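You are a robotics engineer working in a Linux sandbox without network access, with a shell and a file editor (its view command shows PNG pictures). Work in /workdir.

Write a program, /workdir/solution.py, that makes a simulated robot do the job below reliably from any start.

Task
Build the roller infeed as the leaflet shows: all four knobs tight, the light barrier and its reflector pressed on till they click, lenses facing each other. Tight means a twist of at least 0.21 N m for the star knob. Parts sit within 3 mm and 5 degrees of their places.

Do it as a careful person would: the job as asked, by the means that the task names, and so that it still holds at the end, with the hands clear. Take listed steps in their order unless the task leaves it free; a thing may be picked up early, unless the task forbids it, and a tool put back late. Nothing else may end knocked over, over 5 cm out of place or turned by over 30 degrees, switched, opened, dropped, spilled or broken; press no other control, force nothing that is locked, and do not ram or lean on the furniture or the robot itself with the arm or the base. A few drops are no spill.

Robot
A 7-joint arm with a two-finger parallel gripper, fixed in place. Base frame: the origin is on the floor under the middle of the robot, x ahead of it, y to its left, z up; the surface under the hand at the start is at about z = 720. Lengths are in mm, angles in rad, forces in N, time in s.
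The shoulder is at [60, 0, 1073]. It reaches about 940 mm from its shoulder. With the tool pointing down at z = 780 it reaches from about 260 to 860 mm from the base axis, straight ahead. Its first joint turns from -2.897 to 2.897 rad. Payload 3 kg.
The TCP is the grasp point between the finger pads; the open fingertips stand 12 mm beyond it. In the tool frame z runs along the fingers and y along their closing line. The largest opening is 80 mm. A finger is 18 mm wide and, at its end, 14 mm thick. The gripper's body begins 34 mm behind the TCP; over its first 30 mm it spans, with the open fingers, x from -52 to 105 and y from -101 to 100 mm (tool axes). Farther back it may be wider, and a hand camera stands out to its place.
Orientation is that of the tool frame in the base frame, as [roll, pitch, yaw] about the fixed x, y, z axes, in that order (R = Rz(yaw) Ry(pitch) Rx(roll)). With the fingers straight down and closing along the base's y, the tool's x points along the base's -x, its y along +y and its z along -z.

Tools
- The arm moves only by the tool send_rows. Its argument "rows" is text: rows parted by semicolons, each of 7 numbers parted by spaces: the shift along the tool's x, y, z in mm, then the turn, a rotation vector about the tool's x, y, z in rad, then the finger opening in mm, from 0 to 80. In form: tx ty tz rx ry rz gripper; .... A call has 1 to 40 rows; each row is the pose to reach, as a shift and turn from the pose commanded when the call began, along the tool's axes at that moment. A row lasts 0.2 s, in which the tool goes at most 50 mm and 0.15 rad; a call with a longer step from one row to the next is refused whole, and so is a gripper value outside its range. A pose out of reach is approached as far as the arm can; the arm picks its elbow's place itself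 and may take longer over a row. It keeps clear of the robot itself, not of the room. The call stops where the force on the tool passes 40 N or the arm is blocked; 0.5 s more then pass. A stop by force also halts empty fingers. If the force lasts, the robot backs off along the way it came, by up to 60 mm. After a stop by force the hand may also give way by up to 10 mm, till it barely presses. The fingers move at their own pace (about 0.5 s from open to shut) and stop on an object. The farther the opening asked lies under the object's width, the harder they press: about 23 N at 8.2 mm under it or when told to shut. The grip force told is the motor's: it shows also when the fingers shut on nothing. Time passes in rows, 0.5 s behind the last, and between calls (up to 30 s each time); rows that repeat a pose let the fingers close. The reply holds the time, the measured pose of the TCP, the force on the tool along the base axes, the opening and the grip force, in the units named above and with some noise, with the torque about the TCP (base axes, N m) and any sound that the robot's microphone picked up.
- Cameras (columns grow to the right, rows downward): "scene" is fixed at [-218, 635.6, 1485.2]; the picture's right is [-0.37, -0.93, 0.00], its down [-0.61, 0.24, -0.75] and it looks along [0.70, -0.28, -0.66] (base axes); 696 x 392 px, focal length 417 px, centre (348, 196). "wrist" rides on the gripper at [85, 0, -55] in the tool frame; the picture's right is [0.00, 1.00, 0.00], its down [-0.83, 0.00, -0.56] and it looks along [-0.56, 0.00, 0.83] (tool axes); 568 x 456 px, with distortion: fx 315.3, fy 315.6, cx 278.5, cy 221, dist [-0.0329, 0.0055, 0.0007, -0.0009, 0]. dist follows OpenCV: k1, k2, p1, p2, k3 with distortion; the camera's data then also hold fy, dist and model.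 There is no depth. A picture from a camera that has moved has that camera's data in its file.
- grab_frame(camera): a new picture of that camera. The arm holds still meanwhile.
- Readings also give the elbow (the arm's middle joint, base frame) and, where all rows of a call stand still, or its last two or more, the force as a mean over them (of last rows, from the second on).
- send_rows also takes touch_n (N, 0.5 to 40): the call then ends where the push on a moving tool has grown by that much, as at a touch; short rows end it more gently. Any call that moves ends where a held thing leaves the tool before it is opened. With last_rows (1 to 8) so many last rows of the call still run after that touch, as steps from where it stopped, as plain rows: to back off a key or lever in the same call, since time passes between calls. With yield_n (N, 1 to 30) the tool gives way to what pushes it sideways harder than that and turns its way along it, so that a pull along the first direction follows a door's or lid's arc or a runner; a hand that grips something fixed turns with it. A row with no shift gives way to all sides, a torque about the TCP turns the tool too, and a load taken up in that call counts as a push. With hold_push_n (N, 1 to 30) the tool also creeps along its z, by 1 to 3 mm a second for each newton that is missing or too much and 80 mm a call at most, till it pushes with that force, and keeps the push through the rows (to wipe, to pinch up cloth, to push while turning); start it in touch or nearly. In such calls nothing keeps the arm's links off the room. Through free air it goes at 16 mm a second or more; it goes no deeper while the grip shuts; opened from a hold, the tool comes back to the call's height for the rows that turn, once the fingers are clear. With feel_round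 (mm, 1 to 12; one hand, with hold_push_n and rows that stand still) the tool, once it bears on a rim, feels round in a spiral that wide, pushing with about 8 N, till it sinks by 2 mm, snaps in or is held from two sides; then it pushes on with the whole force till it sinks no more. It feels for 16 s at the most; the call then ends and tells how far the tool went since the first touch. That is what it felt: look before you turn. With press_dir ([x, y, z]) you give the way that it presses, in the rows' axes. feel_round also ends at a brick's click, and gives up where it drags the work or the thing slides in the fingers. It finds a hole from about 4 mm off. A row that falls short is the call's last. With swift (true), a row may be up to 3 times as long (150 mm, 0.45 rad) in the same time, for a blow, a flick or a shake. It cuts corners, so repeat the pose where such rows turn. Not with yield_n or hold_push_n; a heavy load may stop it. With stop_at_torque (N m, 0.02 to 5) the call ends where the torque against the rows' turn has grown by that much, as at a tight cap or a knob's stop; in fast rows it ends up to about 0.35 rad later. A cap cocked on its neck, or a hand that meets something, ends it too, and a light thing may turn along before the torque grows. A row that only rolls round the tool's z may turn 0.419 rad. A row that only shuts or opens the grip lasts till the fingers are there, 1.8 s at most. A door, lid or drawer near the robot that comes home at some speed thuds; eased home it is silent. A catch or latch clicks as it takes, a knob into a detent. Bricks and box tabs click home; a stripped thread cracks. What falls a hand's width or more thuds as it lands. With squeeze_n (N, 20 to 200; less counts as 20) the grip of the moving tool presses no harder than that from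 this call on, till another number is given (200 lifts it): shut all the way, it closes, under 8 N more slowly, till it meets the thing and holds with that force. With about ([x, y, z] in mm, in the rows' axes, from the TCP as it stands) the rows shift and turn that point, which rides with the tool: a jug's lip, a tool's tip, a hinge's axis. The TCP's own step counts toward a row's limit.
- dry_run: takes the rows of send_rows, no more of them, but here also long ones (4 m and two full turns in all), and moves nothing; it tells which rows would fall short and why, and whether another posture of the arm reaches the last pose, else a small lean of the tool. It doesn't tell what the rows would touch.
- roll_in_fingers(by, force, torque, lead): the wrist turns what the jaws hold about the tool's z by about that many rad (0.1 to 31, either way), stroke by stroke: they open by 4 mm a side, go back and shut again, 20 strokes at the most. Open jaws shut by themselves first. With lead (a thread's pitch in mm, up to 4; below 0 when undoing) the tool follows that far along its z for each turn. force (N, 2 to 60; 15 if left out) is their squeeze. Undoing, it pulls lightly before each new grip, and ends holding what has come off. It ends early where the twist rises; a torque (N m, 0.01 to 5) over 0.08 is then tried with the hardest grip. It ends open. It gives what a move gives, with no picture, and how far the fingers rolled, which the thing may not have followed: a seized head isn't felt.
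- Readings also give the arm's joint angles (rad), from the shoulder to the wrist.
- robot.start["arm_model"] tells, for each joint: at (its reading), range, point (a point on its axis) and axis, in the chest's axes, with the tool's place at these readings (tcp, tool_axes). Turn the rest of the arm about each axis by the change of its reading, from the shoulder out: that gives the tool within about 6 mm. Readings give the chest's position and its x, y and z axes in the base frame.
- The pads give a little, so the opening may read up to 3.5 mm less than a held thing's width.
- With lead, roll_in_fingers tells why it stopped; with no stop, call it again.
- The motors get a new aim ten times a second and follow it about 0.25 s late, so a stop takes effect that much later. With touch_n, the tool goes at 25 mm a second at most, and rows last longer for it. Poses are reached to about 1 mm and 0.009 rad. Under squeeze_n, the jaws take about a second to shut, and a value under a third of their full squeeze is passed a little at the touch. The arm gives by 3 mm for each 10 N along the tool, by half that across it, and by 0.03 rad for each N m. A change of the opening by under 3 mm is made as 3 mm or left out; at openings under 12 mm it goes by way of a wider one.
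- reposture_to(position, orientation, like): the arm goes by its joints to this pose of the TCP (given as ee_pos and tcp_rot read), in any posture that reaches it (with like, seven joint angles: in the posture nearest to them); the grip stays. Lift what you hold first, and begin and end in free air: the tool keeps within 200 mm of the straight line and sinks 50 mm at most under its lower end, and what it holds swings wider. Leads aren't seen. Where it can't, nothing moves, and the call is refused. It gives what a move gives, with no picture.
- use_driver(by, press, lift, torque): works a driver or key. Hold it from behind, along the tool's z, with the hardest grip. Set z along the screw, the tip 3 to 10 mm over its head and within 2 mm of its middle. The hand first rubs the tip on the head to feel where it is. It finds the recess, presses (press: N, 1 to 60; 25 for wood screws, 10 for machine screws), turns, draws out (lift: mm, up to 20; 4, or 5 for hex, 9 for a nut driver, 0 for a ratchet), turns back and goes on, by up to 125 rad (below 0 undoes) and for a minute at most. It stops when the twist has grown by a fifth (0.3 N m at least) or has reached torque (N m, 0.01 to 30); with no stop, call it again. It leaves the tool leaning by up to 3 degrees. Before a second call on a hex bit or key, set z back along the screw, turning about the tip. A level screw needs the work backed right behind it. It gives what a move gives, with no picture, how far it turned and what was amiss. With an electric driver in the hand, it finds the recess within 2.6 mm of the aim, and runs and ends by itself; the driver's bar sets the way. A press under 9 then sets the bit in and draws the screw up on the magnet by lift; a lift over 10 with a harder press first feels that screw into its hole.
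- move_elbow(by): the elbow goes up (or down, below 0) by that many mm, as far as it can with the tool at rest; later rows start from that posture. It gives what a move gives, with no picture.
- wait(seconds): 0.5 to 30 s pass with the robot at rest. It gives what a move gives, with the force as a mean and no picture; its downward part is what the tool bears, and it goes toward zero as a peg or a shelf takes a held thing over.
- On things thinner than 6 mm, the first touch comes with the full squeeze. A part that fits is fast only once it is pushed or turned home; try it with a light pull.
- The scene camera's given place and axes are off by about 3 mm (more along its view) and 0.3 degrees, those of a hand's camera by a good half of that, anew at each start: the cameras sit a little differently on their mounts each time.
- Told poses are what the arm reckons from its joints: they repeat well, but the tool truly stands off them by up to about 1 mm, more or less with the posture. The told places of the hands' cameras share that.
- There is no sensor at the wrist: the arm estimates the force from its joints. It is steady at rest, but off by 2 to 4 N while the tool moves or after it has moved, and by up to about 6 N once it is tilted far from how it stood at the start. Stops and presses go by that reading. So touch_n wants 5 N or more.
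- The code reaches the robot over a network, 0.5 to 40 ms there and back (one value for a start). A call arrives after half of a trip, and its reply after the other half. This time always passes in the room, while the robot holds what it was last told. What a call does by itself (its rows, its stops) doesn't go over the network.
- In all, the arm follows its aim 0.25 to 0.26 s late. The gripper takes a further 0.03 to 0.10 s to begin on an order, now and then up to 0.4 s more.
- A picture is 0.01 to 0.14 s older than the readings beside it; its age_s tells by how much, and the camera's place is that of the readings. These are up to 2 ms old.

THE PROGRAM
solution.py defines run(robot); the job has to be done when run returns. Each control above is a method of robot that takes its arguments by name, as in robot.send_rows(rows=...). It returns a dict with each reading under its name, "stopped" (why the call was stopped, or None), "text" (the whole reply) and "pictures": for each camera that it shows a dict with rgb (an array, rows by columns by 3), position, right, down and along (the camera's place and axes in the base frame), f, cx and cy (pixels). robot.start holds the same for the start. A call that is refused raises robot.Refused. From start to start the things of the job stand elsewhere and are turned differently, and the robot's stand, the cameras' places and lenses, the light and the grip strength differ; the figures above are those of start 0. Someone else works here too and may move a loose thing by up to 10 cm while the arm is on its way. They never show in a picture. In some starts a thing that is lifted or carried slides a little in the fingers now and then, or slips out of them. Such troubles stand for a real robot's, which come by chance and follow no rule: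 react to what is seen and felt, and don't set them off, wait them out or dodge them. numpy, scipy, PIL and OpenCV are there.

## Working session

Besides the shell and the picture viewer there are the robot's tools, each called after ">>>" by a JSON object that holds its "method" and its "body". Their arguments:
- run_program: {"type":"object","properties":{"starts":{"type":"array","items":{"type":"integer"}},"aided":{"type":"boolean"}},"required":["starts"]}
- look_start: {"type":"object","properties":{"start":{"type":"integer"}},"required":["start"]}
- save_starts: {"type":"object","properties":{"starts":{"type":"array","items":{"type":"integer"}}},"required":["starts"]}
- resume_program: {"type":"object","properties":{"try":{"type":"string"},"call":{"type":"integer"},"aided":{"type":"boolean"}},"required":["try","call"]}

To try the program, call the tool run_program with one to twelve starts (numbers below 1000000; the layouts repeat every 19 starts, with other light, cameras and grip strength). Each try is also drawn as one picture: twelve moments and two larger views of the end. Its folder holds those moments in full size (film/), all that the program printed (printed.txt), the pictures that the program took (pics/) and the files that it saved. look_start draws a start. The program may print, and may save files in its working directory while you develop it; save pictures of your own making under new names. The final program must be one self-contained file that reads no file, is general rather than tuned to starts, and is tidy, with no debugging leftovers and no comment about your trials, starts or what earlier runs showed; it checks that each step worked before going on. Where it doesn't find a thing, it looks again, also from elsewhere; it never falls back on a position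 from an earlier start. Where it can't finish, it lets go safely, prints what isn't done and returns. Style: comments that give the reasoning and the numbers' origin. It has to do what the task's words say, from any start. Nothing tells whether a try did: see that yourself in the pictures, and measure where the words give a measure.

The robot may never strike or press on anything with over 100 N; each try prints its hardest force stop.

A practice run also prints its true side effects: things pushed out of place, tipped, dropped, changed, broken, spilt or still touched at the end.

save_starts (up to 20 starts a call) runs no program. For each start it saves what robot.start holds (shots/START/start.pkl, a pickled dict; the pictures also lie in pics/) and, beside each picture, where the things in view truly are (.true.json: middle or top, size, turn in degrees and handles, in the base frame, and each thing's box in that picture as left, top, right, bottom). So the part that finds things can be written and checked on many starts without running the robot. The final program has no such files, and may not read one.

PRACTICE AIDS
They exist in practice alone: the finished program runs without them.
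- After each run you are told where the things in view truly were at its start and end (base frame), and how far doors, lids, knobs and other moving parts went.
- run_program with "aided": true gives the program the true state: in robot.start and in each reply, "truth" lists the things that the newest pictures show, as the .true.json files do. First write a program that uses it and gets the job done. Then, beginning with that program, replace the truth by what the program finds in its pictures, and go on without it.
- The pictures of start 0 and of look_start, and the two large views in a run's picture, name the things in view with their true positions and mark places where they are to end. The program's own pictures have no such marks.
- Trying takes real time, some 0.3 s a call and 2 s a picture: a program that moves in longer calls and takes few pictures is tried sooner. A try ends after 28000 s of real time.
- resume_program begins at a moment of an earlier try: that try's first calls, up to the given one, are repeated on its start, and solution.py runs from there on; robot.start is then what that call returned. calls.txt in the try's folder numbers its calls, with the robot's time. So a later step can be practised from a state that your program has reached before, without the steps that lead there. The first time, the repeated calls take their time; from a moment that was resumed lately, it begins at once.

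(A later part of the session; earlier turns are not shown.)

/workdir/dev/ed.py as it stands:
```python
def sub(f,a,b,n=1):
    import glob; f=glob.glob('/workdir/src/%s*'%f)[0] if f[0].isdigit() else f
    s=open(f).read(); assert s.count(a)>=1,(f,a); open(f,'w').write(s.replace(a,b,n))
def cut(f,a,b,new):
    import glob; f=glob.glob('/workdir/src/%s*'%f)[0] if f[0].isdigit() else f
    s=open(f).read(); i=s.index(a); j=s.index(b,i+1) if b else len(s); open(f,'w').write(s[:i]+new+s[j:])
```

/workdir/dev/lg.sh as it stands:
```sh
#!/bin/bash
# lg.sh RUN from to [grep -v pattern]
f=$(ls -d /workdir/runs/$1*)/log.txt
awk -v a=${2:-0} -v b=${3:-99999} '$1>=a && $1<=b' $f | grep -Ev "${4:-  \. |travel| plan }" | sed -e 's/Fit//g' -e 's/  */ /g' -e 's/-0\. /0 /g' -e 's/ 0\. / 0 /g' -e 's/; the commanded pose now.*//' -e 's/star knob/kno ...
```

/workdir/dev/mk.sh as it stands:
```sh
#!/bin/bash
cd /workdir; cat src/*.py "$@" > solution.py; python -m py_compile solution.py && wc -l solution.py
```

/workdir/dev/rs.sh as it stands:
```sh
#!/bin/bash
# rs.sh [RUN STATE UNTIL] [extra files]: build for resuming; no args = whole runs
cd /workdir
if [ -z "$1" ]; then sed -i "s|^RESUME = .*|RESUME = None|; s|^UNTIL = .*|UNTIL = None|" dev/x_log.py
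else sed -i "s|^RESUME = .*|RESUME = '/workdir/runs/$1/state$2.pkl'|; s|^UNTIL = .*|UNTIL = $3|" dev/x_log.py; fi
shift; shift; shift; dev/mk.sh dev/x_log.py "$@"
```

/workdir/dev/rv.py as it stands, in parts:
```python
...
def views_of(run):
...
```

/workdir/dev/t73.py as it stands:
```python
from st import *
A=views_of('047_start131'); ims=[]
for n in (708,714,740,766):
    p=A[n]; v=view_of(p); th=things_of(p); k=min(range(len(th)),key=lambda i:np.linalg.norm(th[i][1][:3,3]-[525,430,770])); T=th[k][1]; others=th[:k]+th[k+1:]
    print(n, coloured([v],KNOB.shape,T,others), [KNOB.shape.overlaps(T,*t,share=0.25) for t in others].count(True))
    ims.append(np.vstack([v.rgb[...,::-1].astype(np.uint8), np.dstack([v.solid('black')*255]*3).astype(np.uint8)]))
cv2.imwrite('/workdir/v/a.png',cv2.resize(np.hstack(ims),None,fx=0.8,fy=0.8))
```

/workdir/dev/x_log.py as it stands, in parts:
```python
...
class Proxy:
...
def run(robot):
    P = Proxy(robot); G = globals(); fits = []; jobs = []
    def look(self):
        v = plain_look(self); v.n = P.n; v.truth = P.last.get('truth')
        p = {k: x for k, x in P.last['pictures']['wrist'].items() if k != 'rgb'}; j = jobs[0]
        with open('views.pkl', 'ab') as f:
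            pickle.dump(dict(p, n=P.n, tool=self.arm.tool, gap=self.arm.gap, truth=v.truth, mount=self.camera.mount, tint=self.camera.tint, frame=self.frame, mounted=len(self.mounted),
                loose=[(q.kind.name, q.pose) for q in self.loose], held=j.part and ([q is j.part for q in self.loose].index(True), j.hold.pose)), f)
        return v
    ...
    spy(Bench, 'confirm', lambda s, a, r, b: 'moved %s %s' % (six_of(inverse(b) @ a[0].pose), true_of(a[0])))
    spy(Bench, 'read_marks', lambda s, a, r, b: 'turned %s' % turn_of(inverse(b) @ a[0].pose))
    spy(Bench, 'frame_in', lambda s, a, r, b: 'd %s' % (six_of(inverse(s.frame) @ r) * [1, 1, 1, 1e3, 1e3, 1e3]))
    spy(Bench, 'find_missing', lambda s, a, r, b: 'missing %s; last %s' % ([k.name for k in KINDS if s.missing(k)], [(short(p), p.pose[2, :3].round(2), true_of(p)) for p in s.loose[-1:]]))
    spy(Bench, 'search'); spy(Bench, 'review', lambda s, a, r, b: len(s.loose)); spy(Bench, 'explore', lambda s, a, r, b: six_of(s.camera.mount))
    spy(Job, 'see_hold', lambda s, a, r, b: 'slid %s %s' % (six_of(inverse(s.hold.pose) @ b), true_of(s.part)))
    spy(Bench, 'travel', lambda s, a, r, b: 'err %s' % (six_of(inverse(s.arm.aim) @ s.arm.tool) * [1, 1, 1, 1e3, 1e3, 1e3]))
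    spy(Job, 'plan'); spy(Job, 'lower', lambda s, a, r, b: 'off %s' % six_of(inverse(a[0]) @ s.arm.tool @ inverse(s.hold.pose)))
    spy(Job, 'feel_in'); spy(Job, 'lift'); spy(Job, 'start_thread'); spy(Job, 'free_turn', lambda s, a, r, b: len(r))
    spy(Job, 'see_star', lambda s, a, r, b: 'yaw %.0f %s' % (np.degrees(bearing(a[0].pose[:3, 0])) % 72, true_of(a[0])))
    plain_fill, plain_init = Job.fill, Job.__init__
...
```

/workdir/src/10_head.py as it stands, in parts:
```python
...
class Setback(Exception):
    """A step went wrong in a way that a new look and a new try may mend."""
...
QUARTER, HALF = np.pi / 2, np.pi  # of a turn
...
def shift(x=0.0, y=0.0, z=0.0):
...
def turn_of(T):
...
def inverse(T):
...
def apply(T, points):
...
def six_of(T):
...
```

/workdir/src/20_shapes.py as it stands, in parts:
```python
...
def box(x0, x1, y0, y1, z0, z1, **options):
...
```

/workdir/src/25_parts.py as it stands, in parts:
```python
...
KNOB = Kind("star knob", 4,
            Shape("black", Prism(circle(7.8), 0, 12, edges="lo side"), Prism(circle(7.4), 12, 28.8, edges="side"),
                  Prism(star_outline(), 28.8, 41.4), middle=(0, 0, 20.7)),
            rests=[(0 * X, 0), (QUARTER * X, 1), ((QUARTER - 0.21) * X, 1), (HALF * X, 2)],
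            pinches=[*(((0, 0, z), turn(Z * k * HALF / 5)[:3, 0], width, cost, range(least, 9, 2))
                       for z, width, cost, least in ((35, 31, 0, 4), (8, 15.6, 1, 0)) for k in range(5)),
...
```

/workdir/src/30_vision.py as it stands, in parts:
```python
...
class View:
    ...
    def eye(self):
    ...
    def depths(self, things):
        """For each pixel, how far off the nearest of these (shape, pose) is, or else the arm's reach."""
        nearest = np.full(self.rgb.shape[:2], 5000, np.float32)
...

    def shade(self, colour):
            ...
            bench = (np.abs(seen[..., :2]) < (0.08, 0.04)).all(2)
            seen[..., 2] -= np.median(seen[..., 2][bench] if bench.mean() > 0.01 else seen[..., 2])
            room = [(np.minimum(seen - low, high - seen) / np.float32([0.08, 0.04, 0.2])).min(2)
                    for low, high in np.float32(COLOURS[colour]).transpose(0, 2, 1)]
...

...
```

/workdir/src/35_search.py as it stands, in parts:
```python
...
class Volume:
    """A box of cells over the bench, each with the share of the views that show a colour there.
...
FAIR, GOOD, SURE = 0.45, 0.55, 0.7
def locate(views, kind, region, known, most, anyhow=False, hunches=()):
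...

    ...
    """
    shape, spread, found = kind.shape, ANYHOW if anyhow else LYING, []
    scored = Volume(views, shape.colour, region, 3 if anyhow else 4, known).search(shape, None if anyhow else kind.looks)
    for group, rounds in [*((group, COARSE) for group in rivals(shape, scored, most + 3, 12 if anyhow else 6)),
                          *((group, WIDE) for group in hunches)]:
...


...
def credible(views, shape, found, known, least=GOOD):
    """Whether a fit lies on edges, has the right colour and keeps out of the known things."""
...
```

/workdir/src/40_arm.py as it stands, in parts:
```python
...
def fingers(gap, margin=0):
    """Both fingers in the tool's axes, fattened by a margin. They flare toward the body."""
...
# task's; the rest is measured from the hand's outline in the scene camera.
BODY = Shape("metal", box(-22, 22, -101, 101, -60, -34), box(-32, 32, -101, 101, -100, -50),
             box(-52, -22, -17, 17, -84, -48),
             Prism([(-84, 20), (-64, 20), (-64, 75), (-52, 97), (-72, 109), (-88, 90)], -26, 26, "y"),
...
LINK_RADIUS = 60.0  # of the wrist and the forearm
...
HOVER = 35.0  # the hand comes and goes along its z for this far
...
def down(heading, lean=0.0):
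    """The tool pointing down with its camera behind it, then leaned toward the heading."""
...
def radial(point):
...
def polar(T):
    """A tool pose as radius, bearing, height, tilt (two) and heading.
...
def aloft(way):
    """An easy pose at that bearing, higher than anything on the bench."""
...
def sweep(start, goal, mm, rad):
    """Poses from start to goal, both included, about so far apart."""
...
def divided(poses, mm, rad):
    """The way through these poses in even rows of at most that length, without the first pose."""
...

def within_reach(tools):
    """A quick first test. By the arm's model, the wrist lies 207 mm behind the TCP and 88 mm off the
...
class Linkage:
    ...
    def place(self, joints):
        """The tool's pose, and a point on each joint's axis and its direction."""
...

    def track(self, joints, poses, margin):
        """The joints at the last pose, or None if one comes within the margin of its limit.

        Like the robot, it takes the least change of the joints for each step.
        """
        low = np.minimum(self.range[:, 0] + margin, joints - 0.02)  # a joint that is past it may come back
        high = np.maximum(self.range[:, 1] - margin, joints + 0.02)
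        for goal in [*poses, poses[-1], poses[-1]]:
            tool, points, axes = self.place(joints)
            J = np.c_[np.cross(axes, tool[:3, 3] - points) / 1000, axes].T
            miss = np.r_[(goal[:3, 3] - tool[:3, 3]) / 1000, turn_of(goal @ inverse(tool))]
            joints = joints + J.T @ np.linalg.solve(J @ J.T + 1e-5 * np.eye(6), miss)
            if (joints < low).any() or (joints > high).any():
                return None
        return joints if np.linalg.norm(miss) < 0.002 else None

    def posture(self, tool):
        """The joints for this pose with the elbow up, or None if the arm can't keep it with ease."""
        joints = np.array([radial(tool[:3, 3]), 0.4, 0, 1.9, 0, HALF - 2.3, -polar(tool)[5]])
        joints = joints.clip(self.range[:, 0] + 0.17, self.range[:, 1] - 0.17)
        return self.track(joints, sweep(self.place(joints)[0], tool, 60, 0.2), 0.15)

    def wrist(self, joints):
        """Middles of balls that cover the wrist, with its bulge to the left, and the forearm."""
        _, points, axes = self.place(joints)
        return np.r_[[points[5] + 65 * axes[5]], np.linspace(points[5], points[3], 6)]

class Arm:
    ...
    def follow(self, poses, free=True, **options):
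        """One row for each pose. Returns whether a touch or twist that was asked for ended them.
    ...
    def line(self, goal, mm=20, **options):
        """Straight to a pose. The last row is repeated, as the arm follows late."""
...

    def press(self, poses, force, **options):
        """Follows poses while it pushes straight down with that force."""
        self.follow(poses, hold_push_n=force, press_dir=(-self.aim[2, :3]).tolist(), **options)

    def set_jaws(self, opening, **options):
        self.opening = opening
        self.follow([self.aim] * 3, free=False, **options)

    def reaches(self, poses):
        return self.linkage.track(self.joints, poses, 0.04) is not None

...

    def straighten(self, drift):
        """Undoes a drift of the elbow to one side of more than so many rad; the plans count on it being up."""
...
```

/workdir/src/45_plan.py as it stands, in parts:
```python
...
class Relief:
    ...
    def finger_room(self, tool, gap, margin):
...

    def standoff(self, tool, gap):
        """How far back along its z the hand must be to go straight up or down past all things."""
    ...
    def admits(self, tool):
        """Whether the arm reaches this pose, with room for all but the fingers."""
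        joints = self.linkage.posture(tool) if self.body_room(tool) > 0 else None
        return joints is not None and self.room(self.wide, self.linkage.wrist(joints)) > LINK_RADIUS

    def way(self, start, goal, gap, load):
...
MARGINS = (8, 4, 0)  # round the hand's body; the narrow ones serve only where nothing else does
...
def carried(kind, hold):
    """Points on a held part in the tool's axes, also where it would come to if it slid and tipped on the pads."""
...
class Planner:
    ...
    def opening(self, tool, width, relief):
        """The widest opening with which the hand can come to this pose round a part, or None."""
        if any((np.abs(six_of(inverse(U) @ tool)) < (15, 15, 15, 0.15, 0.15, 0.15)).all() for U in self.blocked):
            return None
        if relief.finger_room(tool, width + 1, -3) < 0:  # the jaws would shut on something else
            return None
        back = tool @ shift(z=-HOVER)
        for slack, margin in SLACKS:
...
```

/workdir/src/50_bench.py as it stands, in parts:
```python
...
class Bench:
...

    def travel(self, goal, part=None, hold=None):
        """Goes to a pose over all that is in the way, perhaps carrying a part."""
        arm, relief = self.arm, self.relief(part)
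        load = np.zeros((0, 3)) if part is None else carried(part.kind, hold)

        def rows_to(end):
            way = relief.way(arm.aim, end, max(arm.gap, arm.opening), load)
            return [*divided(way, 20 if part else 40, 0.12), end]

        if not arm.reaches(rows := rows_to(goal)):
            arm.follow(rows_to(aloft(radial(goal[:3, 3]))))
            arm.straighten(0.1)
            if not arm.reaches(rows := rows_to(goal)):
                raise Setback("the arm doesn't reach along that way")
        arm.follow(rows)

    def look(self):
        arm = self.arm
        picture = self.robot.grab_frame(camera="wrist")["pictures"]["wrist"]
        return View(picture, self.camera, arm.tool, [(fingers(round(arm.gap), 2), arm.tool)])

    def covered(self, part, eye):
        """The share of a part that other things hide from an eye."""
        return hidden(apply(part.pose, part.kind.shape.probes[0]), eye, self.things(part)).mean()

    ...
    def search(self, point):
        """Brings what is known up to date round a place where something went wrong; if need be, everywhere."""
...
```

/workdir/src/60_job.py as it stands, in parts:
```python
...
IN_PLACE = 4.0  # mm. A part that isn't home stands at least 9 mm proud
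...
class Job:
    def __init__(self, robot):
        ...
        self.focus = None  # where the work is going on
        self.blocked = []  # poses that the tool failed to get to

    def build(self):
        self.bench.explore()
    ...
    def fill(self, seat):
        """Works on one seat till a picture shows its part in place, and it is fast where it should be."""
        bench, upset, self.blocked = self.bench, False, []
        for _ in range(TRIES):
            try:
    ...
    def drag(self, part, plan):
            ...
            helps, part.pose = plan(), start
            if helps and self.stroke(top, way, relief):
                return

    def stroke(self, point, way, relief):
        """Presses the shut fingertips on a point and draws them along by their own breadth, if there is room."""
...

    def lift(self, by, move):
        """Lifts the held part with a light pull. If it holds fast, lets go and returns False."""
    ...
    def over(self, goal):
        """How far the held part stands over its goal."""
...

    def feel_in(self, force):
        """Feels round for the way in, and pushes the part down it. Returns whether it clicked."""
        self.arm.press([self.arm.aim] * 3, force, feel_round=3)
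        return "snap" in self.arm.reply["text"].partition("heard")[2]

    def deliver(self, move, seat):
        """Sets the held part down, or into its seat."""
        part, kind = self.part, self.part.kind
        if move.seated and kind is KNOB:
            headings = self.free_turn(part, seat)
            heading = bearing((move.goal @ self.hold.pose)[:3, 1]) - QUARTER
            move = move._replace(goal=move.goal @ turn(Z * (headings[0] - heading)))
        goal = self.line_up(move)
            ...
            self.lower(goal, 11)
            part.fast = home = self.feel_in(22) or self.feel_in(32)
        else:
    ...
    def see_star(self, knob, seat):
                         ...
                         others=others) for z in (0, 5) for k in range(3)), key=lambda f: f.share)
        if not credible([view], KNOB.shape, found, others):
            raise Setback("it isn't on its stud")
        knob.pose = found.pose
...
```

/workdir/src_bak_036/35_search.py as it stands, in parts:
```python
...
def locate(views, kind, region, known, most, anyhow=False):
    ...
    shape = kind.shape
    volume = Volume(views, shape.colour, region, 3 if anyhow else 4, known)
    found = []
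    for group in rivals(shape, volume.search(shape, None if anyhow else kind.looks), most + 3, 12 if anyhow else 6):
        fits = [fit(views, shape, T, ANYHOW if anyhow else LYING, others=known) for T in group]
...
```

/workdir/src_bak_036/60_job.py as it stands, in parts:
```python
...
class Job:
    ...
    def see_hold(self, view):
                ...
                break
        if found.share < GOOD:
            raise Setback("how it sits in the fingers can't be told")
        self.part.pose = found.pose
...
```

```bash
cd /workdir/dev; cp -r ../src ../src_bak_047; cat > /tmp/e.py <<'EOF'
from ed import *
# lightness reference
sub('30','''            seen[..., 2] -= np.median(seen[..., 2][bench] if bench.mean() > 0.01 else seen[..., 2])
''','''            light = np.median(seen[..., 2])
            if bench.mean() > 0.01:  # all that shows of it may lie in deep shade
                light = max(np.median(seen[..., 2][bench]), light - 0.4)
            seen[..., 2] -= light
''')
sub('30','''        """For each pixel, how far off the nearest of these (shape, pose) is, or else the arm's reach."""''',
'''        """For each pixel, how far off the nearest of these (shape, pose) is; 5 m where there is none."""''')
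# hand
sub('40','''box(-32, 32, -101, 101, -100, -50),
             box(-52, -22, -17, 17, -84, -48),''','''box(-32, 32, -101, 101, -100, -46),
             box(-52, -22, -17, 17, -84, -41),''')
cut('40','    def track(self','    def wrist(self','''    def track(self, joints, poses, margin):
        """The joints at each pose, or None if one comes within the margin of its limit.

        Like the robot, it takes the least change of the joints for each step.
        """
        low = np.minimum(self.range[:, 0] + margin, joints - 0.02)  # a joint that is past it may come back
        high = np.maximum(self.range[:, 1] - margin, joints + 0.02)
        path = []
        for goal in [*poses, poses[-1], poses[-1]]:
            tool, points, axes = self.place(joints)
            J = np.c_[np.cross(axes, tool[:3, 3] - points) / 1000, axes].T
            miss = np.r_[(goal[:3, 3] - tool[:3, 3]) / 1000, turn_of(goal @ inverse(tool))]
            joints = joints + J.T @ np.linalg.solve(J @ J.T + 1e-5 * np.eye(6), miss)
            if (joints < low).any() or (joints > high).any():
                return None
            path.append(joints)
        return path if np.linalg.norm(miss) < 0.002 else None

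    def posture(self, tool):
        """The joints for this pose with the elbow up, or None if the arm can't keep it with ease."""
        joints = np.array([radial(tool[:3, 3]), 0.4, 0, 1.9, 0, HALF - 2.3, -polar(tool)[5]])
        joints = joints.clip(self.range[:, 0] + 0.17, self.range[:, 1] - 0.17)
        path = self.track(joints, sweep(self.place(joints)[0], tool, 60, 0.2), 0.15)
        return path and path[-1]

''')
cut('40','    def press(self','    def set_jaws','''    def press(self, poses, force, **options):
        """Follows poses while it pushes straight down with that force, then eases off. Returns whether it clicked."""
        self.follow(poses, hold_push_n=force, press_dir=(-self.aim[2, :3]).tolist(), **options)
        clicked = "snap" in self.reply["text"].partition("heard")[2]
        if not self.reply["stopped"]:  # the task: the arm gives by 3 mm for each 10 N
            self.aim = shift(z=-0.3 * self.reply["force"][2]) @ self.tool
            self.line(self.tool, free=False)
        return clicked

''')
cut('40','    def reaches(self','    def straighten','''    def path(self, poses):
        """The joints at each of these poses, or None if the arm can't follow them from where it is."""
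        return self.linkage.track(self.joints, poses, 0.04)

    def back_off(self, by=HOVER, **options):
        """Draws the open hand back along its z, or straight up where the arm is too short for that."""
        back = self.aim @ shift(z=-by)
        self.line(back if self.path(divided([self.aim, back], 8, 1)) else shift(z=by) @ self.aim, 8, **options)

''')
sub('40','''def within_reach(tools):''','''def among(tool, others):
    """Whether a pose of the tool is about the same as one of the others."""
    return any((np.abs(six_of(inverse(U) @ tool)) < (15, 15, 15, 0.15, 0.15, 0.15)).all() for U in others)


def within_reach(tools):''')
sub('45','''        if any((np.abs(six_of(inverse(U) @ tool)) < (15, 15, 15, 0.15, 0.15, 0.15)).all() for U in self.blocked):
            return None
        if relief.finger_room(tool, width + 1, -3) < 0:  # the jaws would shut on something else
            return None
''','''        if among(tool, self.blocked) or relief.finger_room(tool, width + 1, -3) < 0:  # the jaws must shut freely
            return None
''')
sub('45','''    def standoff(self''','''    def arm_room(self, joints):
        return self.room(self.wide, self.linkage.wrist(joints)) - LINK_RADIUS

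    def standoff(self''')
sub('45','''        return joints is not None and self.room(self.wide, self.linkage.wrist(joints)) > LINK_RADIUS
''','''        return joints is not None and self.arm_room(joints) > 0
''')
cut('50','    def travel(self','    def look(self','''    def travel(self, goal, part=None, hold=None):
        """Goes to a pose over all that is in the way, perhaps carrying a part.

        A joint may run out on the direct way, or the wrist swing low. Then it starts afresh from high up.
        """
        arm, relief = self.arm, self.relief(part)
        load = np.zeros((0, 3)) if part is None else carried(part.kind, hold)

        def rows_to(end):
            way = relief.way(arm.aim, end, max(arm.gap, arm.opening), load)
            return [*divided(way, 20 if part else 40, 0.12), end]

        def safe(rows):
            path = arm.path(rows)
            return path and min(map(relief.arm_room, path)) > min(relief.arm_room(arm.joints), 0) - 10

        if not safe(rows := rows_to(goal)):
            arm.follow(rows_to(aloft(radial(goal[:3, 3]))))
            arm.straighten(0.1)
            if not safe(rows := rows_to(goal)):
                raise Setback("the arm doesn't get through along that way")
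        arm.follow(rows)

''')
sub('60','''        self.blocked = []  # poses that the tool failed to get to
''','''        self.blocked = []  # poses that the tool failed to get to
        self.strokes = []  # poses from which it has tried to drag a part
''')
sub('60','''        bench, upset, self.blocked = self.bench, False, []
''','''        bench, upset, self.blocked, self.strokes = self.bench, False, [], []
''')
sub('60','''            if helps and self.stroke(top, way, relief):
''','''            if helps and self.stroke(part, top, way):
''')
cut('60','    def stroke(self','    def lift(self','''    def stroke(self, part, point, way):
        """Presses the shut fingertips on a point of a part and draws them along by their own breadth.

        Returns whether there was room. A stroke that left the part where it was isn't made again.
        """
        arm, relief = self.arm, functools.cache(self.bench.relief)
        swings = sorted(np.arange(-3, 7) * HALF / 6, key=abs)
        for margin, lean, swing in itertools.product(MARGINS, (0, 0.4, -0.4, 0.8, -0.8), swings):
            axes, room = down(radial(point) + swing, lean), relief(part, margin)
            tips = apply(axes, fingers(0).corners)
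            tool = shift(*point - tips[tips[:, 2] < tips[:, 2].min() + 1].mean(0)) @ axes
            if not among(tool, self.strokes) and all(room.finger_room(T, 0, margin / 2 - 1) > 0 and room.admits(T)
                                                     for T in (tool, shift(*28 * way) @ tool)):
                self.strokes.append(tool)
                arm.set_jaws(0)
                self.bench.travel(shift(z=15) @ tool)
                arm.line(shift(z=-1) @ tool, 2, touch_n=8)
                if arm.tool[2, 3] < tool[2, 3] + 3:  # or else the hand has come down on something else
                    arm.press([*[arm.aim] * 5, *divided([arm.aim, shift(*28 * way) @ arm.aim], 2, 1)], 10)
                arm.back_off()
                return True
        return False

''')
cut('60','    def feel_in(self','    def deliver(self','''    def feel_in(self, force):
        """Feels round for the way in, and pushes the part down it. Returns whether it clicked."""
        return self.arm.press([self.arm.aim] * 3, force, feel_round=3)

    def click_on(self, goal):
        """Presses a sensor onto its peg, which takes under 22 N. Returns whether it clicked."""
        if self.over(goal) > IN_PLACE and self.feel_in(22):
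            return True
        centred = shift(z=self.over(goal)) @ goal @ self.hold.pose
        return self.over(goal) < IN_PLACE and self.arm.press([centred] * 10, 26)

''')
sub('60','''self.feel_in(22) or self.feel_in(32)''','''self.click_on(goal)''')
sub('60','''        if not credible([view], KNOB.shape, found, others):
''','''        if found.share < GOOD:
''')
sub('35','''    scored = Volume(views, shape.colour, region, 3 if anyhow else 4, known).search(shape, None if anyhow else kind.looks)
''','''    volume = Volume(views, shape.colour, region, 3 if anyhow else 4, known)
    scored = volume.search(shape, None if anyhow else kind.looks)
''')
EOF
PYTHONPATH=.:$PYTHONPATH python /tmp/e.py; grep -n "reaches\|\.track(" ../src/*.py x_*.py; sed -i "s/spy(Job, 'feel_in');/spy(Job, 'feel_in'); spy(Job, 'click_on'); spy(Job, 'stroke');/" x_log.py; cd ..; dev/rs.sh; cd dev; sed -i "s/04\[56\]_/04[567]_/" t70.py; (timeout 500 python t70.py 0 > /tmp/o0 & timeout 500 python t70.py 1 > /tmp/o1; wait); cat /tmp/o0 /tmp/o1; python t73.py
```

```text
../src/38_relief.py:6:GRID_CORNER, GRID_SIZE = np.array([-500.0, -1100.0]), (800, 1100)  # covers all that the arm reaches
../src/40_arm.py:133:        path = self.track(joints, sweep(self.place(joints)[0], tool, 60, 0.2), 0.15)
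../src/40_arm.py:203:        return self.linkage.track(self.joints, poses, 0.04)
../src/45_plan.py:47:        """Whether the arm reaches this pose, with room for all but the fingers."""
2343 solution.py
045_start116 8 guide rail 1s None
046_start127 5 roller 3s (False, 7.8, array([670.,  70.]))
046_start129 6 star knob 1s (False, 41.4, array([693., 149.]))
047_start133 5 roller 1s (False, 7.8, array([520., 220.]))
136 70
045_start117 6 star knob 1s (False, 41.4, array([537.,  86.]))
046_start128 6 star knob 1s (False, 41.4, array([620., 214.]))
046_start130 5 roller 1s (False, 7.8, array([640., 160.]))
047_start136 6 star knob 1s (False, 41.4, array([537.,  86.]))
132 65
708 0.76328125 0
714 0.8966480529734067 0
740 0.927255818080427 0
766 0.9515511669974396 0
```

```bash
cd /workdir/dev; cat > t74.py <<'EOF'
from st import *
A=views_of('047_start137'); S=pickle.load(open('/workdir/runs/047_start137/state13.pkl','rb'))
S.update(n=837, loose=A[848]['loose'], frame=A[848]['frame'], opening=80.0)
pickle.dump(S,open('/workdir/runs/047_start137/state13b.pkl','wb')); print([(n,T[:3,3]) for n,T in S['loose']])
EOF
python t74.py; sed -n '835,840p' ../runs/047_start137/calls.txt; cd ..; dev/rs.sh 047_start137 13b 15
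```

```text
[('light barrier', array([545.3 ,  47.71, 729.76])), ('reflector', array([564.85, 263.81, 729.33]))]
835 1653.7 s send_rows
836 1655.1 s reposture_to
837 1655.1 s grab_frame
838 1657.6 s send_rows
839 1660.8 s send_rows
840 1660.8 s grab_frame
2343 solution.py
```

>>> {"method": "resume_program", "body": {"try": "047_start137", "call": 837, "aided": true}}

```text
start 137: the program ran to its end; ended at 1858 s after 124 calls; force stops 0; side effects: none; picture: runs/048_start137/film.png
truly, at the start (base frame, mm): roller frame middle [434.0, 405.0, 748.0], turned -39.0 degrees; roller middle [103.0, 471.0, 741.0], turned 42.0 degrees; roller middle [140.0, 505.0, 741.0], turned 42.0 degrees; roller middle [177.0, 539.0, 741.0], turned 42.0 degrees; roller middle [214.0, 572.0, 741.0], turned 42.0 degrees; roller middle [251.0, 606.0, 741.0], turned 42.0 degrees; roller middle [288.0, 640.0, 741.0], turned 42.0 degrees; guide rail middle [290.0, 323.0, 734.0], turned -53.0 degrees; guide rail middle [235.0, 248.0, 734.0], turned 134.0 degrees; end stop middle [418.0, 55.0, 753.0], turned -147.0 degrees; star knob middle [517.0, -38.0, 735.0], turned -70.0 degrees; star knob middle [604.0, 128.0, 735.0], turned -133.0 degrees; star knob middle [709.0, 201.0, 735.0], turned -136.0 degrees; star knob middle [617.0, 281.0, 735.0], turned 50.0 degrees; light barrier middle [553.0, 67.0, 730.0], turned -29.0 degrees; reflector middle [427.0, 186.0, 728.0], turned 124.0 degrees
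truly, at the end (base frame, mm): roller frame middle [433.0, 404.0, 748.0], turned -39.0 degrees; roller middle [512.0, 341.0, 757.0], turned -39.0 degrees; roller middle [476.0, 370.0, 757.0], turned -39.0 degrees; roller middle [439.0, 400.0, 757.0], turned -39.0 degrees; roller middle [366.0, 459.0, 757.0], turned -39.0 degrees; roller middle [330.0, 489.0, 757.0], turned -39.0 degrees; roller middle [402.0, 429.0, 757.0], turned -39.0 degrees; guide rail middle [449.0, 487.0, 780.0], turned -39.0 degrees; guide rail middle [356.0, 372.0, 780.0], turned 141.0 degrees; end stop middle [544.0, 317.0, 765.0], turned -39.0 degrees; star knob middle [409.0, 324.0, 791.0], turned -92.0 degrees; star knob middle [505.0, 446.0, 791.0], turned 125.0 degrees; star knob middle [298.0, 413.0, 791.0], turned 179.0 degrees; star knob middle [395.0, 533.0, 791.0], turned -150.0 degrees; light barrier middle [475.0, 269.0, 787.0], turned -39.0 degrees; reflector middle [575.0, 392.0, 787.0], turned -39.0 degrees
reflector: the hand has no room to take it
The roller infeed is built.
calls 961 real 123 sim 1858 {'send': 86, 'grab': 21, 'repo': 0}
```

```bash
cd /workdir; W=200 dev/lg.sh 048_start137 838 961 "travel| plan |confirm|review|see_hold|frame_in" | grep -E -B3 -A5 "stroke|click_on" | cut -c1-170
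```

```text
844 . send 20 {'hold_push_n': 10} [549.7, 235.7, 750.6] F [-1.0, 3.9, 7.3] Tz 0.02 gap 0.0 q3 0.52 
845 . send 2 [549.4, 234.2, 750.7] F [0.4, 2.5, 3.7] Tz 0.0 gap 0.0 q3 0.52 
846 . send 6 [555.1, 222.6, 781.7] F [-1.4, 0.5, 0.7] Tz -0.08 gap 0.0 q3 0.55 
846 stroke [reflector@[544.3 257.6 729.3] [543.22 257.98 737.13] [ 0.26 -0.97 0 ]] -> True 
847 . send 3 [555.1, 222.6, 781.6] F [-1.5, 0.7, 0.6] Tz -0.12 gap 9.9 q3 0.55 
848 . send 6 {'touch_n': 15} [562.5, 211.0, 813.7] F [-1.5, 0.9, 0.7] Tz -0.2 gap 9.9 q3 0.58 
849 . send 25 [503.4, 294.1, 932.9] F [-0.2, -0.7, 1.7] Tz -0.05 gap 9.9 q3 0.15 
850 . send 3 [503.5, 294.1, 932.9] F [-0.2, -0.8, 1.8] Tz -0.05 gap 79.7 q3 0.15 
852 . send 16 [514.2, 212.3, 933.1] F [-1.2, 1.3, -0.3] Tz -0.16 gap 79.7 q3 0.19 
--
903 lower [[573.96 391.51 767.11 0 -0.01 2.47] 11]  off [ 0.3 -0.88 0.51 0 0 0 ]
904 . send 10 {'hold_push_n': 26} [574.2, 392.3, 799.3] F [-5.8, -2.1, 26.5] Tz 0.12 gap 25.6 q3 -0.07 heard: snap
905 . send 2 [574.2, 392.3, 799.3] F [0.2, 2.3, 10.3] Tz 0.09 gap 25.6 q3 -0.06 
905 click_on [[573.96 391.51 767.11 0 -0.01 2.47]] -> True 
906 . send 3 [574.2, 392.3, 799.4] F [-0.6, 0.1, 2.1] Tz 0.1 gap 35.5 q3 -0.06 
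907 . send 6 [572.5, 389.6, 829.7] F [-0.5, -1.6, 1.4] Tz -0.04 gap 35.5 q3 -0.07 
908 === FILL seat14 light barrier
909 . send 10 [547.6, 51.2, 834.1] F [-1.3, 0.1, 1.2] Tz 0.04 gap 35.5 q3 -0.15 
910 . send 3 [547.7, 51.4, 834.2] F [-0.1, -1.7, 2.3] Tz 0.02 gap 80.0 q3 -0.20 
--
956 lower [[475.22 268.47 766.02 0 0 -0.67] 11]  off [ 0.01 0.12 10.43 0 0 0 ]
957 . send 3 {'hold_push_n': 22, 'feel_round': 3} [474.7, 268.7, 798.7] F [-1.7, -1.6, 3.9] Tz 0.02 gap 25.6 q3 0.40 heard: snap stopped in row 3: it sank and bears again
957 feel_in [22] -> True 
957 click_on [[475.22 268.47 766.02 0 0 -0.67]] -> True 
958 . send 3 [474.7, 268.7, 798.7] F [-1.4, -1.7, 2.7] Tz 0.02 gap 35.5 q3 0.40 
959 . send 6 [474.9, 268.6, 833.8] F [-1.7, 0.6, 0.8] Tz -0.07 gap 35.5 q3 0.48 
961 . send 30 [462.9, 261.4, 1080.0] F [-0.1, -1.9, 0.4] Tz -0.25 gap 35.5 q3 0.49 
```

```bash
cd /workdir/dev; cat > /tmp/e.py <<'EOF'
from ed import *
sub('40','''  # the task: the arm gives by 3 mm for each 10 N
            self.aim = shift(z=-0.3 * self''','''  # the aim lies deeper than the hand, by a measured 0.45 mm a newton
            self.aim = shift(z=-0.45 * self''')
EOF
PYTHONPATH=.:$PYTHONPATH python /tmp/e.py; cd ..; dev/rs.sh; rm -rf runs/00* runs/01* runs/02* 2>/dev/null; df -h . | tail -1
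```

```text
2343 solution.py
/dev/vda        252G  7.2G   74G   9% /
```

>>> {"method": "run_program", "body": {"starts": [139,140,141,142,143,144,145,146,147,148], "aided": true}}

```text
start 139: the program ran to its end; ended at 1658 s after 714 calls; force stops 0; side effects: none; picture: runs/049_start139/film.png
truly, at the start (base frame, mm): roller frame middle [483.0, 378.0, 748.0], turned -45.0 degrees; roller middle [155.0, 449.0, 741.0], turned 42.0 degrees; roller middle [180.0, 339.0, 735.0], turned -132.0 degrees; roller middle [230.0, 516.0, 741.0], turned 42.0 degrees; roller middle [267.0, 549.0, 741.0], turned 42.0 degrees; roller middle [304.0, 583.0, 741.0], turned 42.0 degrees; roller middle [341.0, 616.0, 741.0], turned 42.0 degrees; guide rail middle [377.0, 296.0, 734.0], turned -44.0 degrees; guide rail middle [373.0, 213.0, 734.0], turned 134.0 degrees; end stop middle [844.0, 336.0, 753.0], turned 173.0 degrees; star knob middle [634.0, 54.0, 735.0], turned -108.0 degrees; star knob middle [552.0, 143.0, 735.0], turned 113.0 degrees; star knob middle [321.0, 177.0, 735.0], turned -62.0 degrees; star knob middle [660.0, -81.0, 735.0], turned 132.0 degrees; light barrier middle [618.0, 180.0, 730.0], turned 151.0 degrees; reflector middle [729.0, 103.0, 728.0], turned 148.0 degrees
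truly, at the end (base frame, mm): roller frame middle [482.0, 378.0, 748.0], turned -45.0 degrees; roller middle [555.0, 307.0, 757.0], turned -44.0 degrees; roller middle [520.0, 339.0, 757.0], turned 135.0 degrees; roller middle [487.0, 373.0, 757.0], turned -45.0 degrees; roller middle [420.0, 439.0, 757.0], turned -45.0 degrees; roller middle [387.0, 472.0, 757.0], turned -45.0 degrees; roller middle [454.0, 406.0, 757.0], turned -45.0 degrees; guide rail middle [506.0, 458.0, 780.0], turned -45.0 degrees; guide rail middle [402.0, 353.0, 780.0], turned 135.0 degrees; end stop middle [582.0, 278.0, 765.0], turned 135.0 degrees; star knob middle [349.0, 399.0, 791.0], turned -113.0 degrees; star knob middle [558.0, 409.0, 791.0], turned -91.0 degrees; star knob middle [457.0, 509.0, 791.0], turned -150.0 degrees; star knob middle [449.0, 301.0, 791.0], turned -166.0 degrees; light barrier middle [510.0, 239.0, 787.0], turned -44.0 degrees; reflector middle [621.0, 351.0, 787.0], turned -45.0 degrees
The roller infeed is built.
calls 714 real 1913 sim 1658 {'grab': 143, 'send': 1139, 'repo': 8}

start 140: the program ran to its end; ended at 1966 s after 841 calls; force stops 0; side effects: none; picture: runs/049_start140/film.png
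truly, at the start (base frame, mm): roller frame middle [587.0, 396.0, 748.0], turned -49.0 degrees; roller middle [226.0, 401.0, 741.0], turned 48.0 degrees; roller middle [259.0, 438.0, 741.0], turned 48.0 degrees; roller middle [292.0, 475.0, 741.0], turned 48.0 degrees; roller middle [326.0, 512.0, 741.0], turned 48.0 degrees; roller middle [359.0, 549.0, 741.0], turned 48.0 degrees; roller middle [499.0, 700.0, 735.0], turned 154.0 degrees; guide rail middle [461.0, 302.0, 734.0], turned -51.0 degrees; guide rail middle [425.0, 225.0, 734.0], turned 132.0 degrees; end stop middle [662.0, 121.0, 753.0], turned 166.0 degrees; star knob middle [572.0, 195.0, 735.0], turned -61.0 degrees; star knob middle [761.0, 12.0, 735.0], turned -63.0 degrees; star knob middle [842.0, 88.0, 735.0], turned -146.0 degrees; star knob middle [838.0, 217.0, 735.0], turned -19.0 degrees; light barrier middle [770.0, 244.0, 730.0], turned -55.0 degrees; reflector middle [676.0, 28.0, 728.0], turned -30.0 degrees
truly, at the end (base frame, mm): roller frame middle [587.0, 396.0, 748.0], turned -49.0 degrees; roller middle [653.0, 319.0, 757.0], turned -49.0 degrees; roller middle [622.0, 354.0, 757.0], turned -49.0 degrees; roller middle [561.0, 426.0, 757.0], turned -49.0 degrees; roller middle [530.0, 461.0, 757.0], turned -49.0 degrees; roller middle [500.0, 497.0, 757.0], turned -49.0 degrees; roller middle [592.0, 390.0, 757.0], turned 131.0 degrees; guide rail middle [506.0, 378.0, 780.0], turned 131.0 degrees; guide rail middle [617.0, 474.0, 780.0], turned -49.0 degrees; end stop middle [678.0, 289.0, 765.0], turned 131.0 degrees; star knob middle [665.0, 422.0, 791.0], turned -168.0 degrees; star knob middle [573.0, 528.0, 791.0], turned -118.0 degrees; star knob middle [550.0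, 321.0, 791.0], turned -63.0 degrees; star knob middle [456.0, 427.0, 791.0], turned -117.0 degrees; light barrier middle [604.0, 255.0, 787.0], turned -49.0 degrees; reflector middle [724.0, 358.0, 787.0], turned -49.0 degrees
guide rail: it didn't go home
guide rail: it didn't go home
guide rail: it didn't go home
guide rail: it didn't go home
guide rail: it didn't go home
guide rail: it didn't go home
The roller infeed is built.
calls 841 real 2220 sim 1966 {'grab': 171, 'send': 1270, 'repo': 4}

start 141: the program ran to its end; ended at 1685 s after 756 calls; force stops 0; side effects: none; picture: runs/049_start141/film.png
truly, at the start (base frame, mm): roller frame middle [291.0, -472.0, 748.0], turned -141.0 degrees; roller middle [274.0, -122.0, 739.0], turned -59.0 degrees; roller middle [380.0, -109.0, 741.0], turned -51.0 degrees; roller middle [411.0, -148.0, 741.0], turned -51.0 degrees; roller middle [442.0, -187.0, 741.0], turned -51.0 degrees; roller middle [473.0, -227.0, 741.0], turned -51.0 degrees; roller middle [582.0, -310.0, 735.0], turned 160.0 degrees; guide rail middle [218.0, -324.0, 734.0], turned -139.0 degrees; guide rail middle [141.0, -294.0, 734.0], turned -145.0 degrees; end stop middle [-17.0, -612.0, 753.0], turned -156.0 degrees; star knob middle [42.0, -559.0, 735.0], turned -18.0 degrees; star knob middle [112.0, -441.0, 735.0], turned 138.0 degrees; star knob middle [-6.0, -466.0, 735.0], turned -46.0 degrees; star knob middle [47.0, -742.0, 735.0], turned -55.0 degrees; light barrier middle [-63.0, -512.0, 730.0], turned -39.0 degrees; reflector middle [120.0, -602.0, 728.0], turned 22.0 degrees
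truly, at the end (base frame, mm): roller frame middle [290.0, -471.0, 748.0], turned -141.0 degrees; roller middle [210.0, -534.0, 757.0], turned -141.0 degrees; roller middle [248.0, -505.0, 757.0], turned -141.0 degrees; roller middle [284.0, -475.0, 757.0], turned -141.0 degrees; roller middle [358.0, -416.0, 757.0], turned -141.0 degrees; roller middle [395.0, -388.0, 757.0], turned -141.0 degrees; roller middle [321.0, -447.0, 757.0], turned -141.0 degrees; guide rail middle [368.0, -504.0, 780.0], turned -141.0 degrees; guide rail middle [274.0, -389.0, 780.0], turned 39.0 degrees; end stop middle [180.0, -558.0, 765.0], turned -141.0 degrees; star knob middle [217.0, -429.0, 791.0], turned 115.0 degrees; star knob middle [313.0, -549.0, 791.0], turned 121.0 degrees; star knob middle [327.0, -341.0, 791.0], turned 136.0 degrees; star knob middle [423.0, -461.0, 791.0], turned 136.0 degrees; light barrier middle [149.0, -483.0, 787.0], turned -142.0 degrees; reflector middle [247.0, -606.0, 787.0], turned -141.0 degrees
The roller infeed is built.
calls 756 real 1960 sim 1685 {'grab': 154, 'send': 1044, 'repo': 9}

start 142: the program did not end by itself; ended at 63 s after 52 calls; force stops 0; side effects: none; picture: runs/049_start142/film.png
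truly, at the start (base frame, mm): roller frame middle [304.0, -553.0, 748.0], turned -135.0 degrees; roller middle [304.0, -194.0, 741.0], turned -40.0 degrees; roller middle [342.0, -226.0, 741.0], turned -40.0 degrees; roller middle [381.0, -258.0, 741.0], turned -40.0 degrees; roller middle [419.0, -290.0, 741.0], turned -40.0 degrees; roller middle [458.0, -322.0, 741.0], turned -40.0 degrees; roller middle [496.0, -353.0, 741.0], turned -40.0 degrees; guide rail middle [183.0, -416.0, 734.0], turned -139.0 degrees; guide rail middle [140.0, -347.0, 734.0], turned 52.0 degrees; end stop middle [159.0, -837.0, 753.0], turned 41.0 degrees; star knob middle [-20.0, -691.0, 735.0], turned 57.0 degrees; star knob middle [-93.0, -682.0, 735.0], turned -161.0 degrees; star knob middle [86.0, -546.0, 735.0], turned 34.0 degrees; star knob middle [-169.0, -703.0, 735.0], turned 85.0 degrees; light barrier middle [52.0, -660.0, 730.0], turned -53.0 degrees; reflector middle [41.0, -745.0, 728.0], turned 106.0 degrees
truly, at the end (base frame, mm): roller frame middle [304.0, -553.0, 748.0], turned -135.0 degrees; roller middle [304.0, -194.0, 741.0], turned -40.0 degrees; roller middle [342.0, -226.0, 741.0], turned -40.0 degrees; roller middle [381.0, -258.0, 741.0], turned -40.0 degrees; roller middle [419.0, -290.0, 741.0], turned -40.0 degrees; roller middle [458.0, -322.0, 741.0], turned -40.0 degrees; roller middle [496.0, -353.0, 741.0], turned -40.0 degrees; guide rail middle [183.0, -416.0, 734.0], turned -139.0 degrees; guide rail middle [140.0, -347.0, 734.0], turned 52.0 degrees; end stop middle [159.0, -837.0, 753.0], turned 41.0 degrees; star knob middle [-20.0, -691.0, 735.0], turned 57.0 degrees; star knob middle [-93.0, -682.0, 735.0], turned -161.0 degrees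; star knob middle [86.0, -546.0, 735.0], turned 34.0 degrees; star knob middle [-169.0, -703.0, 735.0], turned 85.0 degrees; light barrier middle [52.0, -660.0, 730.0], turned -53.0 degrees; reflector middle [41.0, -745.0, 728.0], turned 106.0 degrees

start 143: the program ran to its end; ended at 1695 s after 731 calls; force stops 0; side effects: none; picture: runs/049_start143/film.png
truly, at the start (base frame, mm): roller frame middle [522.0, 370.0, 748.0], turned 124.0 degrees; roller middle [183.0, 463.0, 741.0], turned 51.0 degrees; roller middle [215.0, 502.0, 741.0], turned 51.0 degrees; roller middle [246.0, 541.0, 741.0], turned 51.0 degrees; roller middle [277.0, 580.0, 741.0], turned 51.0 degrees; roller middle [309.0, 619.0, 741.0], turned 51.0 degrees; roller middle [340.0, 658.0, 741.0], turned 51.0 degrees; guide rail middle [344.0, 326.0, 734.0], turned 131.0 degrees; guide rail middle [312.0, 242.0, 734.0], turned -51.0 degrees; end stop middle [808.0, 169.0, 753.0], turned -67.0 degrees; star knob middle [451.0, 99.0, 735.0], turned 115.0 degrees; star knob middle [627.0, -14.0, 735.0], turned 136.0 degrees; star knob middle [740.0, 284.0, 735.0], turned -106.0 degrees; star knob middle [494.0, 159.0, 735.0], turned -89.0 degrees; light barrier middle [691.0, 112.0, 730.0], turned -131.0 degrees; reflector middle [570.0, 90.0, 728.0], turned 41.0 degrees
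truly, at the end (base frame, mm): roller frame middle [522.0, 370.0, 748.0], turned 125.0 degrees; roller middle [464.0, 454.0, 757.0], turned -56.0 degrees; roller middle [518.0, 376.0, 757.0], turned -55.0 degrees; roller middle [598.0, 260.0, 757.0], turned -55.0 degrees; roller middle [571.0, 299.0, 757.0], turned -55.0 degrees; roller middle [544.0, 337.0, 757.0], turned -56.0 degrees; roller middle [491.0, 415.0, 757.0], turned -55.0 degrees; guide rail middle [484.0, 296.0, 780.0], turned 125.0 degrees; guide rail middle [606.0, 380.0, 780.0], turned -55.0 degrees; end stop middle [442.0, 486.0, 765.0], turned -55.0 degrees; star knob middle [520.0, 237.0, 791.0], turned 144.0 degrees; star knob middle [441.0, 351.0, 791.0], turned -58.0 degrees; star knob middle [647.0, 324.0, 791.0], turned 145.0 degrees; star knob middle [566.0, 439.0, 791.0], turned -165.0 degrees; light barrier middle [520.0, 512.0, 787.0], turned 125.0 degrees; reflector middle [390.0, 423.0, 787.0], turned 125.0 degrees
The roller infeed is built.
calls 731 real 1938 sim 1694 {'grab': 148, 'send': 1049, 'repo': 8}

start 144: the program did not end by itself; ended at 67 s after 55 calls; force stops 0; side effects: none; picture: runs/049_start144/film.png
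truly, at the start (base frame, mm): roller frame middle [552.0, 421.0, 748.0], turned -49.0 degrees; roller middle [184.0, 452.0, 741.0], turned 36.0 degrees; roller middle [224.0, 482.0, 741.0], turned 36.0 degrees; roller middle [264.0, 512.0, 741.0], turned 36.0 degrees; roller middle [305.0, 541.0, 741.0], turned 36.0 degrees; roller middle [345.0, 571.0, 741.0], turned 36.0 degrees; roller middle [473.0, 703.0, 735.0], turned -113.0 degrees; guide rail middle [425.0, 323.0, 734.0], turned -41.0 degrees; guide rail middle [377.0, 273.0, 734.0], turned 142.0 degrees; end stop middle [744.0, 21.0, 753.0], turned 152.0 degrees; star knob middle [472.0, 157.0, 735.0], turned 51.0 degrees; star knob middle [808.0, 188.0, 735.0], turned 47.0 degrees; star knob middle [560.0, 155.0, 735.0], turned 165.0 degrees; star knob middle [553.0, 37.0, 735.0], turned 167.0 degrees; light barrier middle [745.0, 313.0, 730.0], turned -4.0 degrees; reflector middle [613.0, 107.0, 728.0], turned 59.0 degrees
truly, at the end (base frame, mm): roller frame middle [552.0, 421.0, 748.0], turned -49.0 degrees; roller middle [184.0, 452.0, 741.0], turned 36.0 degrees; roller middle [224.0, 482.0, 741.0], turned 36.0 degrees; roller middle [264.0, 512.0, 741.0], turned 36.0 degrees; roller middle [305.0, 541.0, 741.0], turned 36.0 degrees; roller middle [345.0, 571.0, 741.0], turned 36.0 degrees; roller middle [473.0, 703.0, 735.0], turned -113.0 degrees; guide rail middle [425.0, 323.0, 734.0], turned -41.0 degrees; guide rail middle [377.0, 273.0, 734.0], turned 142.0 degrees; end stop middle [744.0, 21.0, 753.0], turned 152.0 degrees; star knob middle [472.0, 157.0, 735.0], turned 51.0 degrees; star knob middle [808.0, 188.0, 735.0], turned 47.0 degrees; star knob middle [560.0, 155.0, 735.0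], turned 165.0 degrees; star knob middle [553.0, 37.0, 735.0], turned 167.0 degrees; light barrier middle [745.0, 313.0, 730.0], turned -4.0 degrees; reflector middle [613.0, 107.0, 728.0], turned 59.0 degrees

start 145: the program ran to its end; ended at 1675 s after 745 calls; force stops 0; side effects: none; picture: runs/049_start145/film.png
truly, at the start (base frame, mm): roller frame middle [554.0, 433.0, 748.0], turned -42.0 degrees; roller middle [217.0, 448.0, 741.0], turned 46.0 degrees; roller middle [252.0, 484.0, 741.0], turned 46.0 degrees; roller middle [287.0, 520.0, 741.0], turned 46.0 degrees; roller middle [322.0, 555.0, 741.0], turned 46.0 degrees; roller middle [357.0, 591.0, 741.0], turned 46.0 degrees; roller middle [392.0, 627.0, 741.0], turned 46.0 degrees; guide rail middle [474.0, 267.0, 734.0], turned -48.0 degrees; guide rail middle [346.0, 266.0, 734.0], turned 137.0 degrees; end stop middle [791.0, 186.0, 753.0], turned -144.0 degrees; star knob middle [590.0, 115.0, 735.0], turned 23.0 degrees; star knob middle [602.0, 46.0, 735.0], turned -139.0 degrees; star knob middle [633.0, 205.0, 735.0], turned -64.0 degrees; star knob middle [717.0, 304.0, 735.0], turned 32.0 degrees; light barrier middle [688.0, 245.0, 730.0], turned 16.0 degrees; reflector middle [700.0, 137.0, 728.0], turned 144.0 degrees
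truly, at the end (base frame, mm): roller frame middle [554.0, 433.0, 748.0], turned -42.0 degrees; roller middle [630.0, 364.0, 757.0], turned -42.0 degrees; roller middle [594.0, 396.0, 757.0], turned -42.0 degrees; roller middle [560.0, 428.0, 757.0], turned -42.0 degrees; roller middle [524.0, 459.0, 757.0], turned -42.0 degrees; roller middle [455.0, 522.0, 757.0], turned -42.0 degrees; roller middle [490.0, 491.0, 757.0], turned -42.0 degrees; guide rail middle [574.0, 515.0, 780.0], turned -42.0 degrees; guide rail middle [476.0, 404.0, 780.0], turned 138.0 degrees; end stop middle [659.0, 339.0, 765.0], turned -42.0 degrees; star knob middle [525.0, 354.0, 791.0], turned -168.0 degrees; star knob middle [523.0, 563.0, 791.0], turned -152.0 degrees; star knob middle [420.0, 448.0, 791.0], turned -117.0 degrees; star knob middle [628.0, 468.0, 791.0], turned -130.0 degrees; light barrier middle [589.0, 295.0, 787.0], turned -42.0 degrees; reflector middle [694.0, 412.0, 787.0], turned -42.0 degrees
The roller infeed is built.
calls 745 real 1937 sim 1675 {'grab': 151, 'send': 1034, 'repo': 7}

start 146: the simulator could not run this start; take another

start 147: the program ran to its end; ended at 1730 s after 787 calls; force stops 0; side effects: none; picture: runs/049_start147/film.png
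truly, at the start (base frame, mm): roller frame middle [461.0, 493.0, 748.0], turned -47.0 degrees; roller middle [144.0, 542.0, 741.0], turned 48.0 degrees; roller middle [177.0, 579.0, 741.0], turned 48.0 degrees; roller middle [210.0, 616.0, 741.0], turned 48.0 degrees; roller middle [244.0, 653.0, 741.0], turned 48.0 degrees; roller middle [277.0, 691.0, 741.0], turned 48.0 degrees; roller middle [310.0, 728.0, 741.0], turned 48.0 degrees; guide rail middle [342.0, 403.0, 734.0], turned -50.0 degrees; guide rail middle [327.0, 307.0, 734.0], turned 136.0 degrees; end stop middle [728.0, 360.0, 753.0], turned 17.0 degrees; star knob middle [620.0, 348.0, 735.0], turned -134.0 degrees; star knob middle [566.0, 178.0, 735.0], turned -66.0 degrees; star knob middle [729.0, 189.0, 735.0], turned -172.0 degrees; star knob middle [495.0, 157.0, 735.0], turned -55.0 degrees; light barrier middle [595.0, 261.0, 730.0], turned 32.0 degrees; reflector middle [461.0, 277.0, 728.0], turned 33.0 degrees
truly, at the end (base frame, mm): roller frame middle [460.0, 493.0, 748.0], turned -47.0 degrees; roller middle [530.0, 419.0, 757.0], turned -47.0 degrees; roller middle [497.0, 454.0, 757.0], turned -47.0 degrees; roller middle [465.0, 488.0, 757.0], turned -47.0 degrees; roller middle [400.0, 556.0, 757.0], turned -47.0 degrees; roller middle [369.0, 590.0, 757.0], turned -47.0 degrees; roller middle [433.0, 522.0, 757.0], turned -47.0 degrees; guide rail middle [487.0, 573.0, 780.0], turned -47.0 degrees; guide rail middle [380.0, 471.0, 780.0], turned 133.0 degrees; end stop middle [556.0, 390.0, 765.0], turned -46.0 degrees; star knob middle [440.0, 625.0, 791.0], turned -146.0 degrees; star knob middle [536.0, 523.0, 791.0], turned -157.0 degrees; star knob middle [426.0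, 418.0, 791.0], turned 61.0 degrees; star knob middle [328.0, 519.0, 791.0], turned -106.0 degrees; light barrier middle [484.0, 353.0, 787.0], turned -47.0 degrees; reflector middle [598.0, 462.0, 787.0], turned -47.0 degrees
roller: how it sits in the fingers can't be told
The roller infeed is built.
calls 787 real 2023 sim 1730 {'grab': 155, 'send': 1081, 'repo': 10}

start 148: the simulator could not run this start; take another
```

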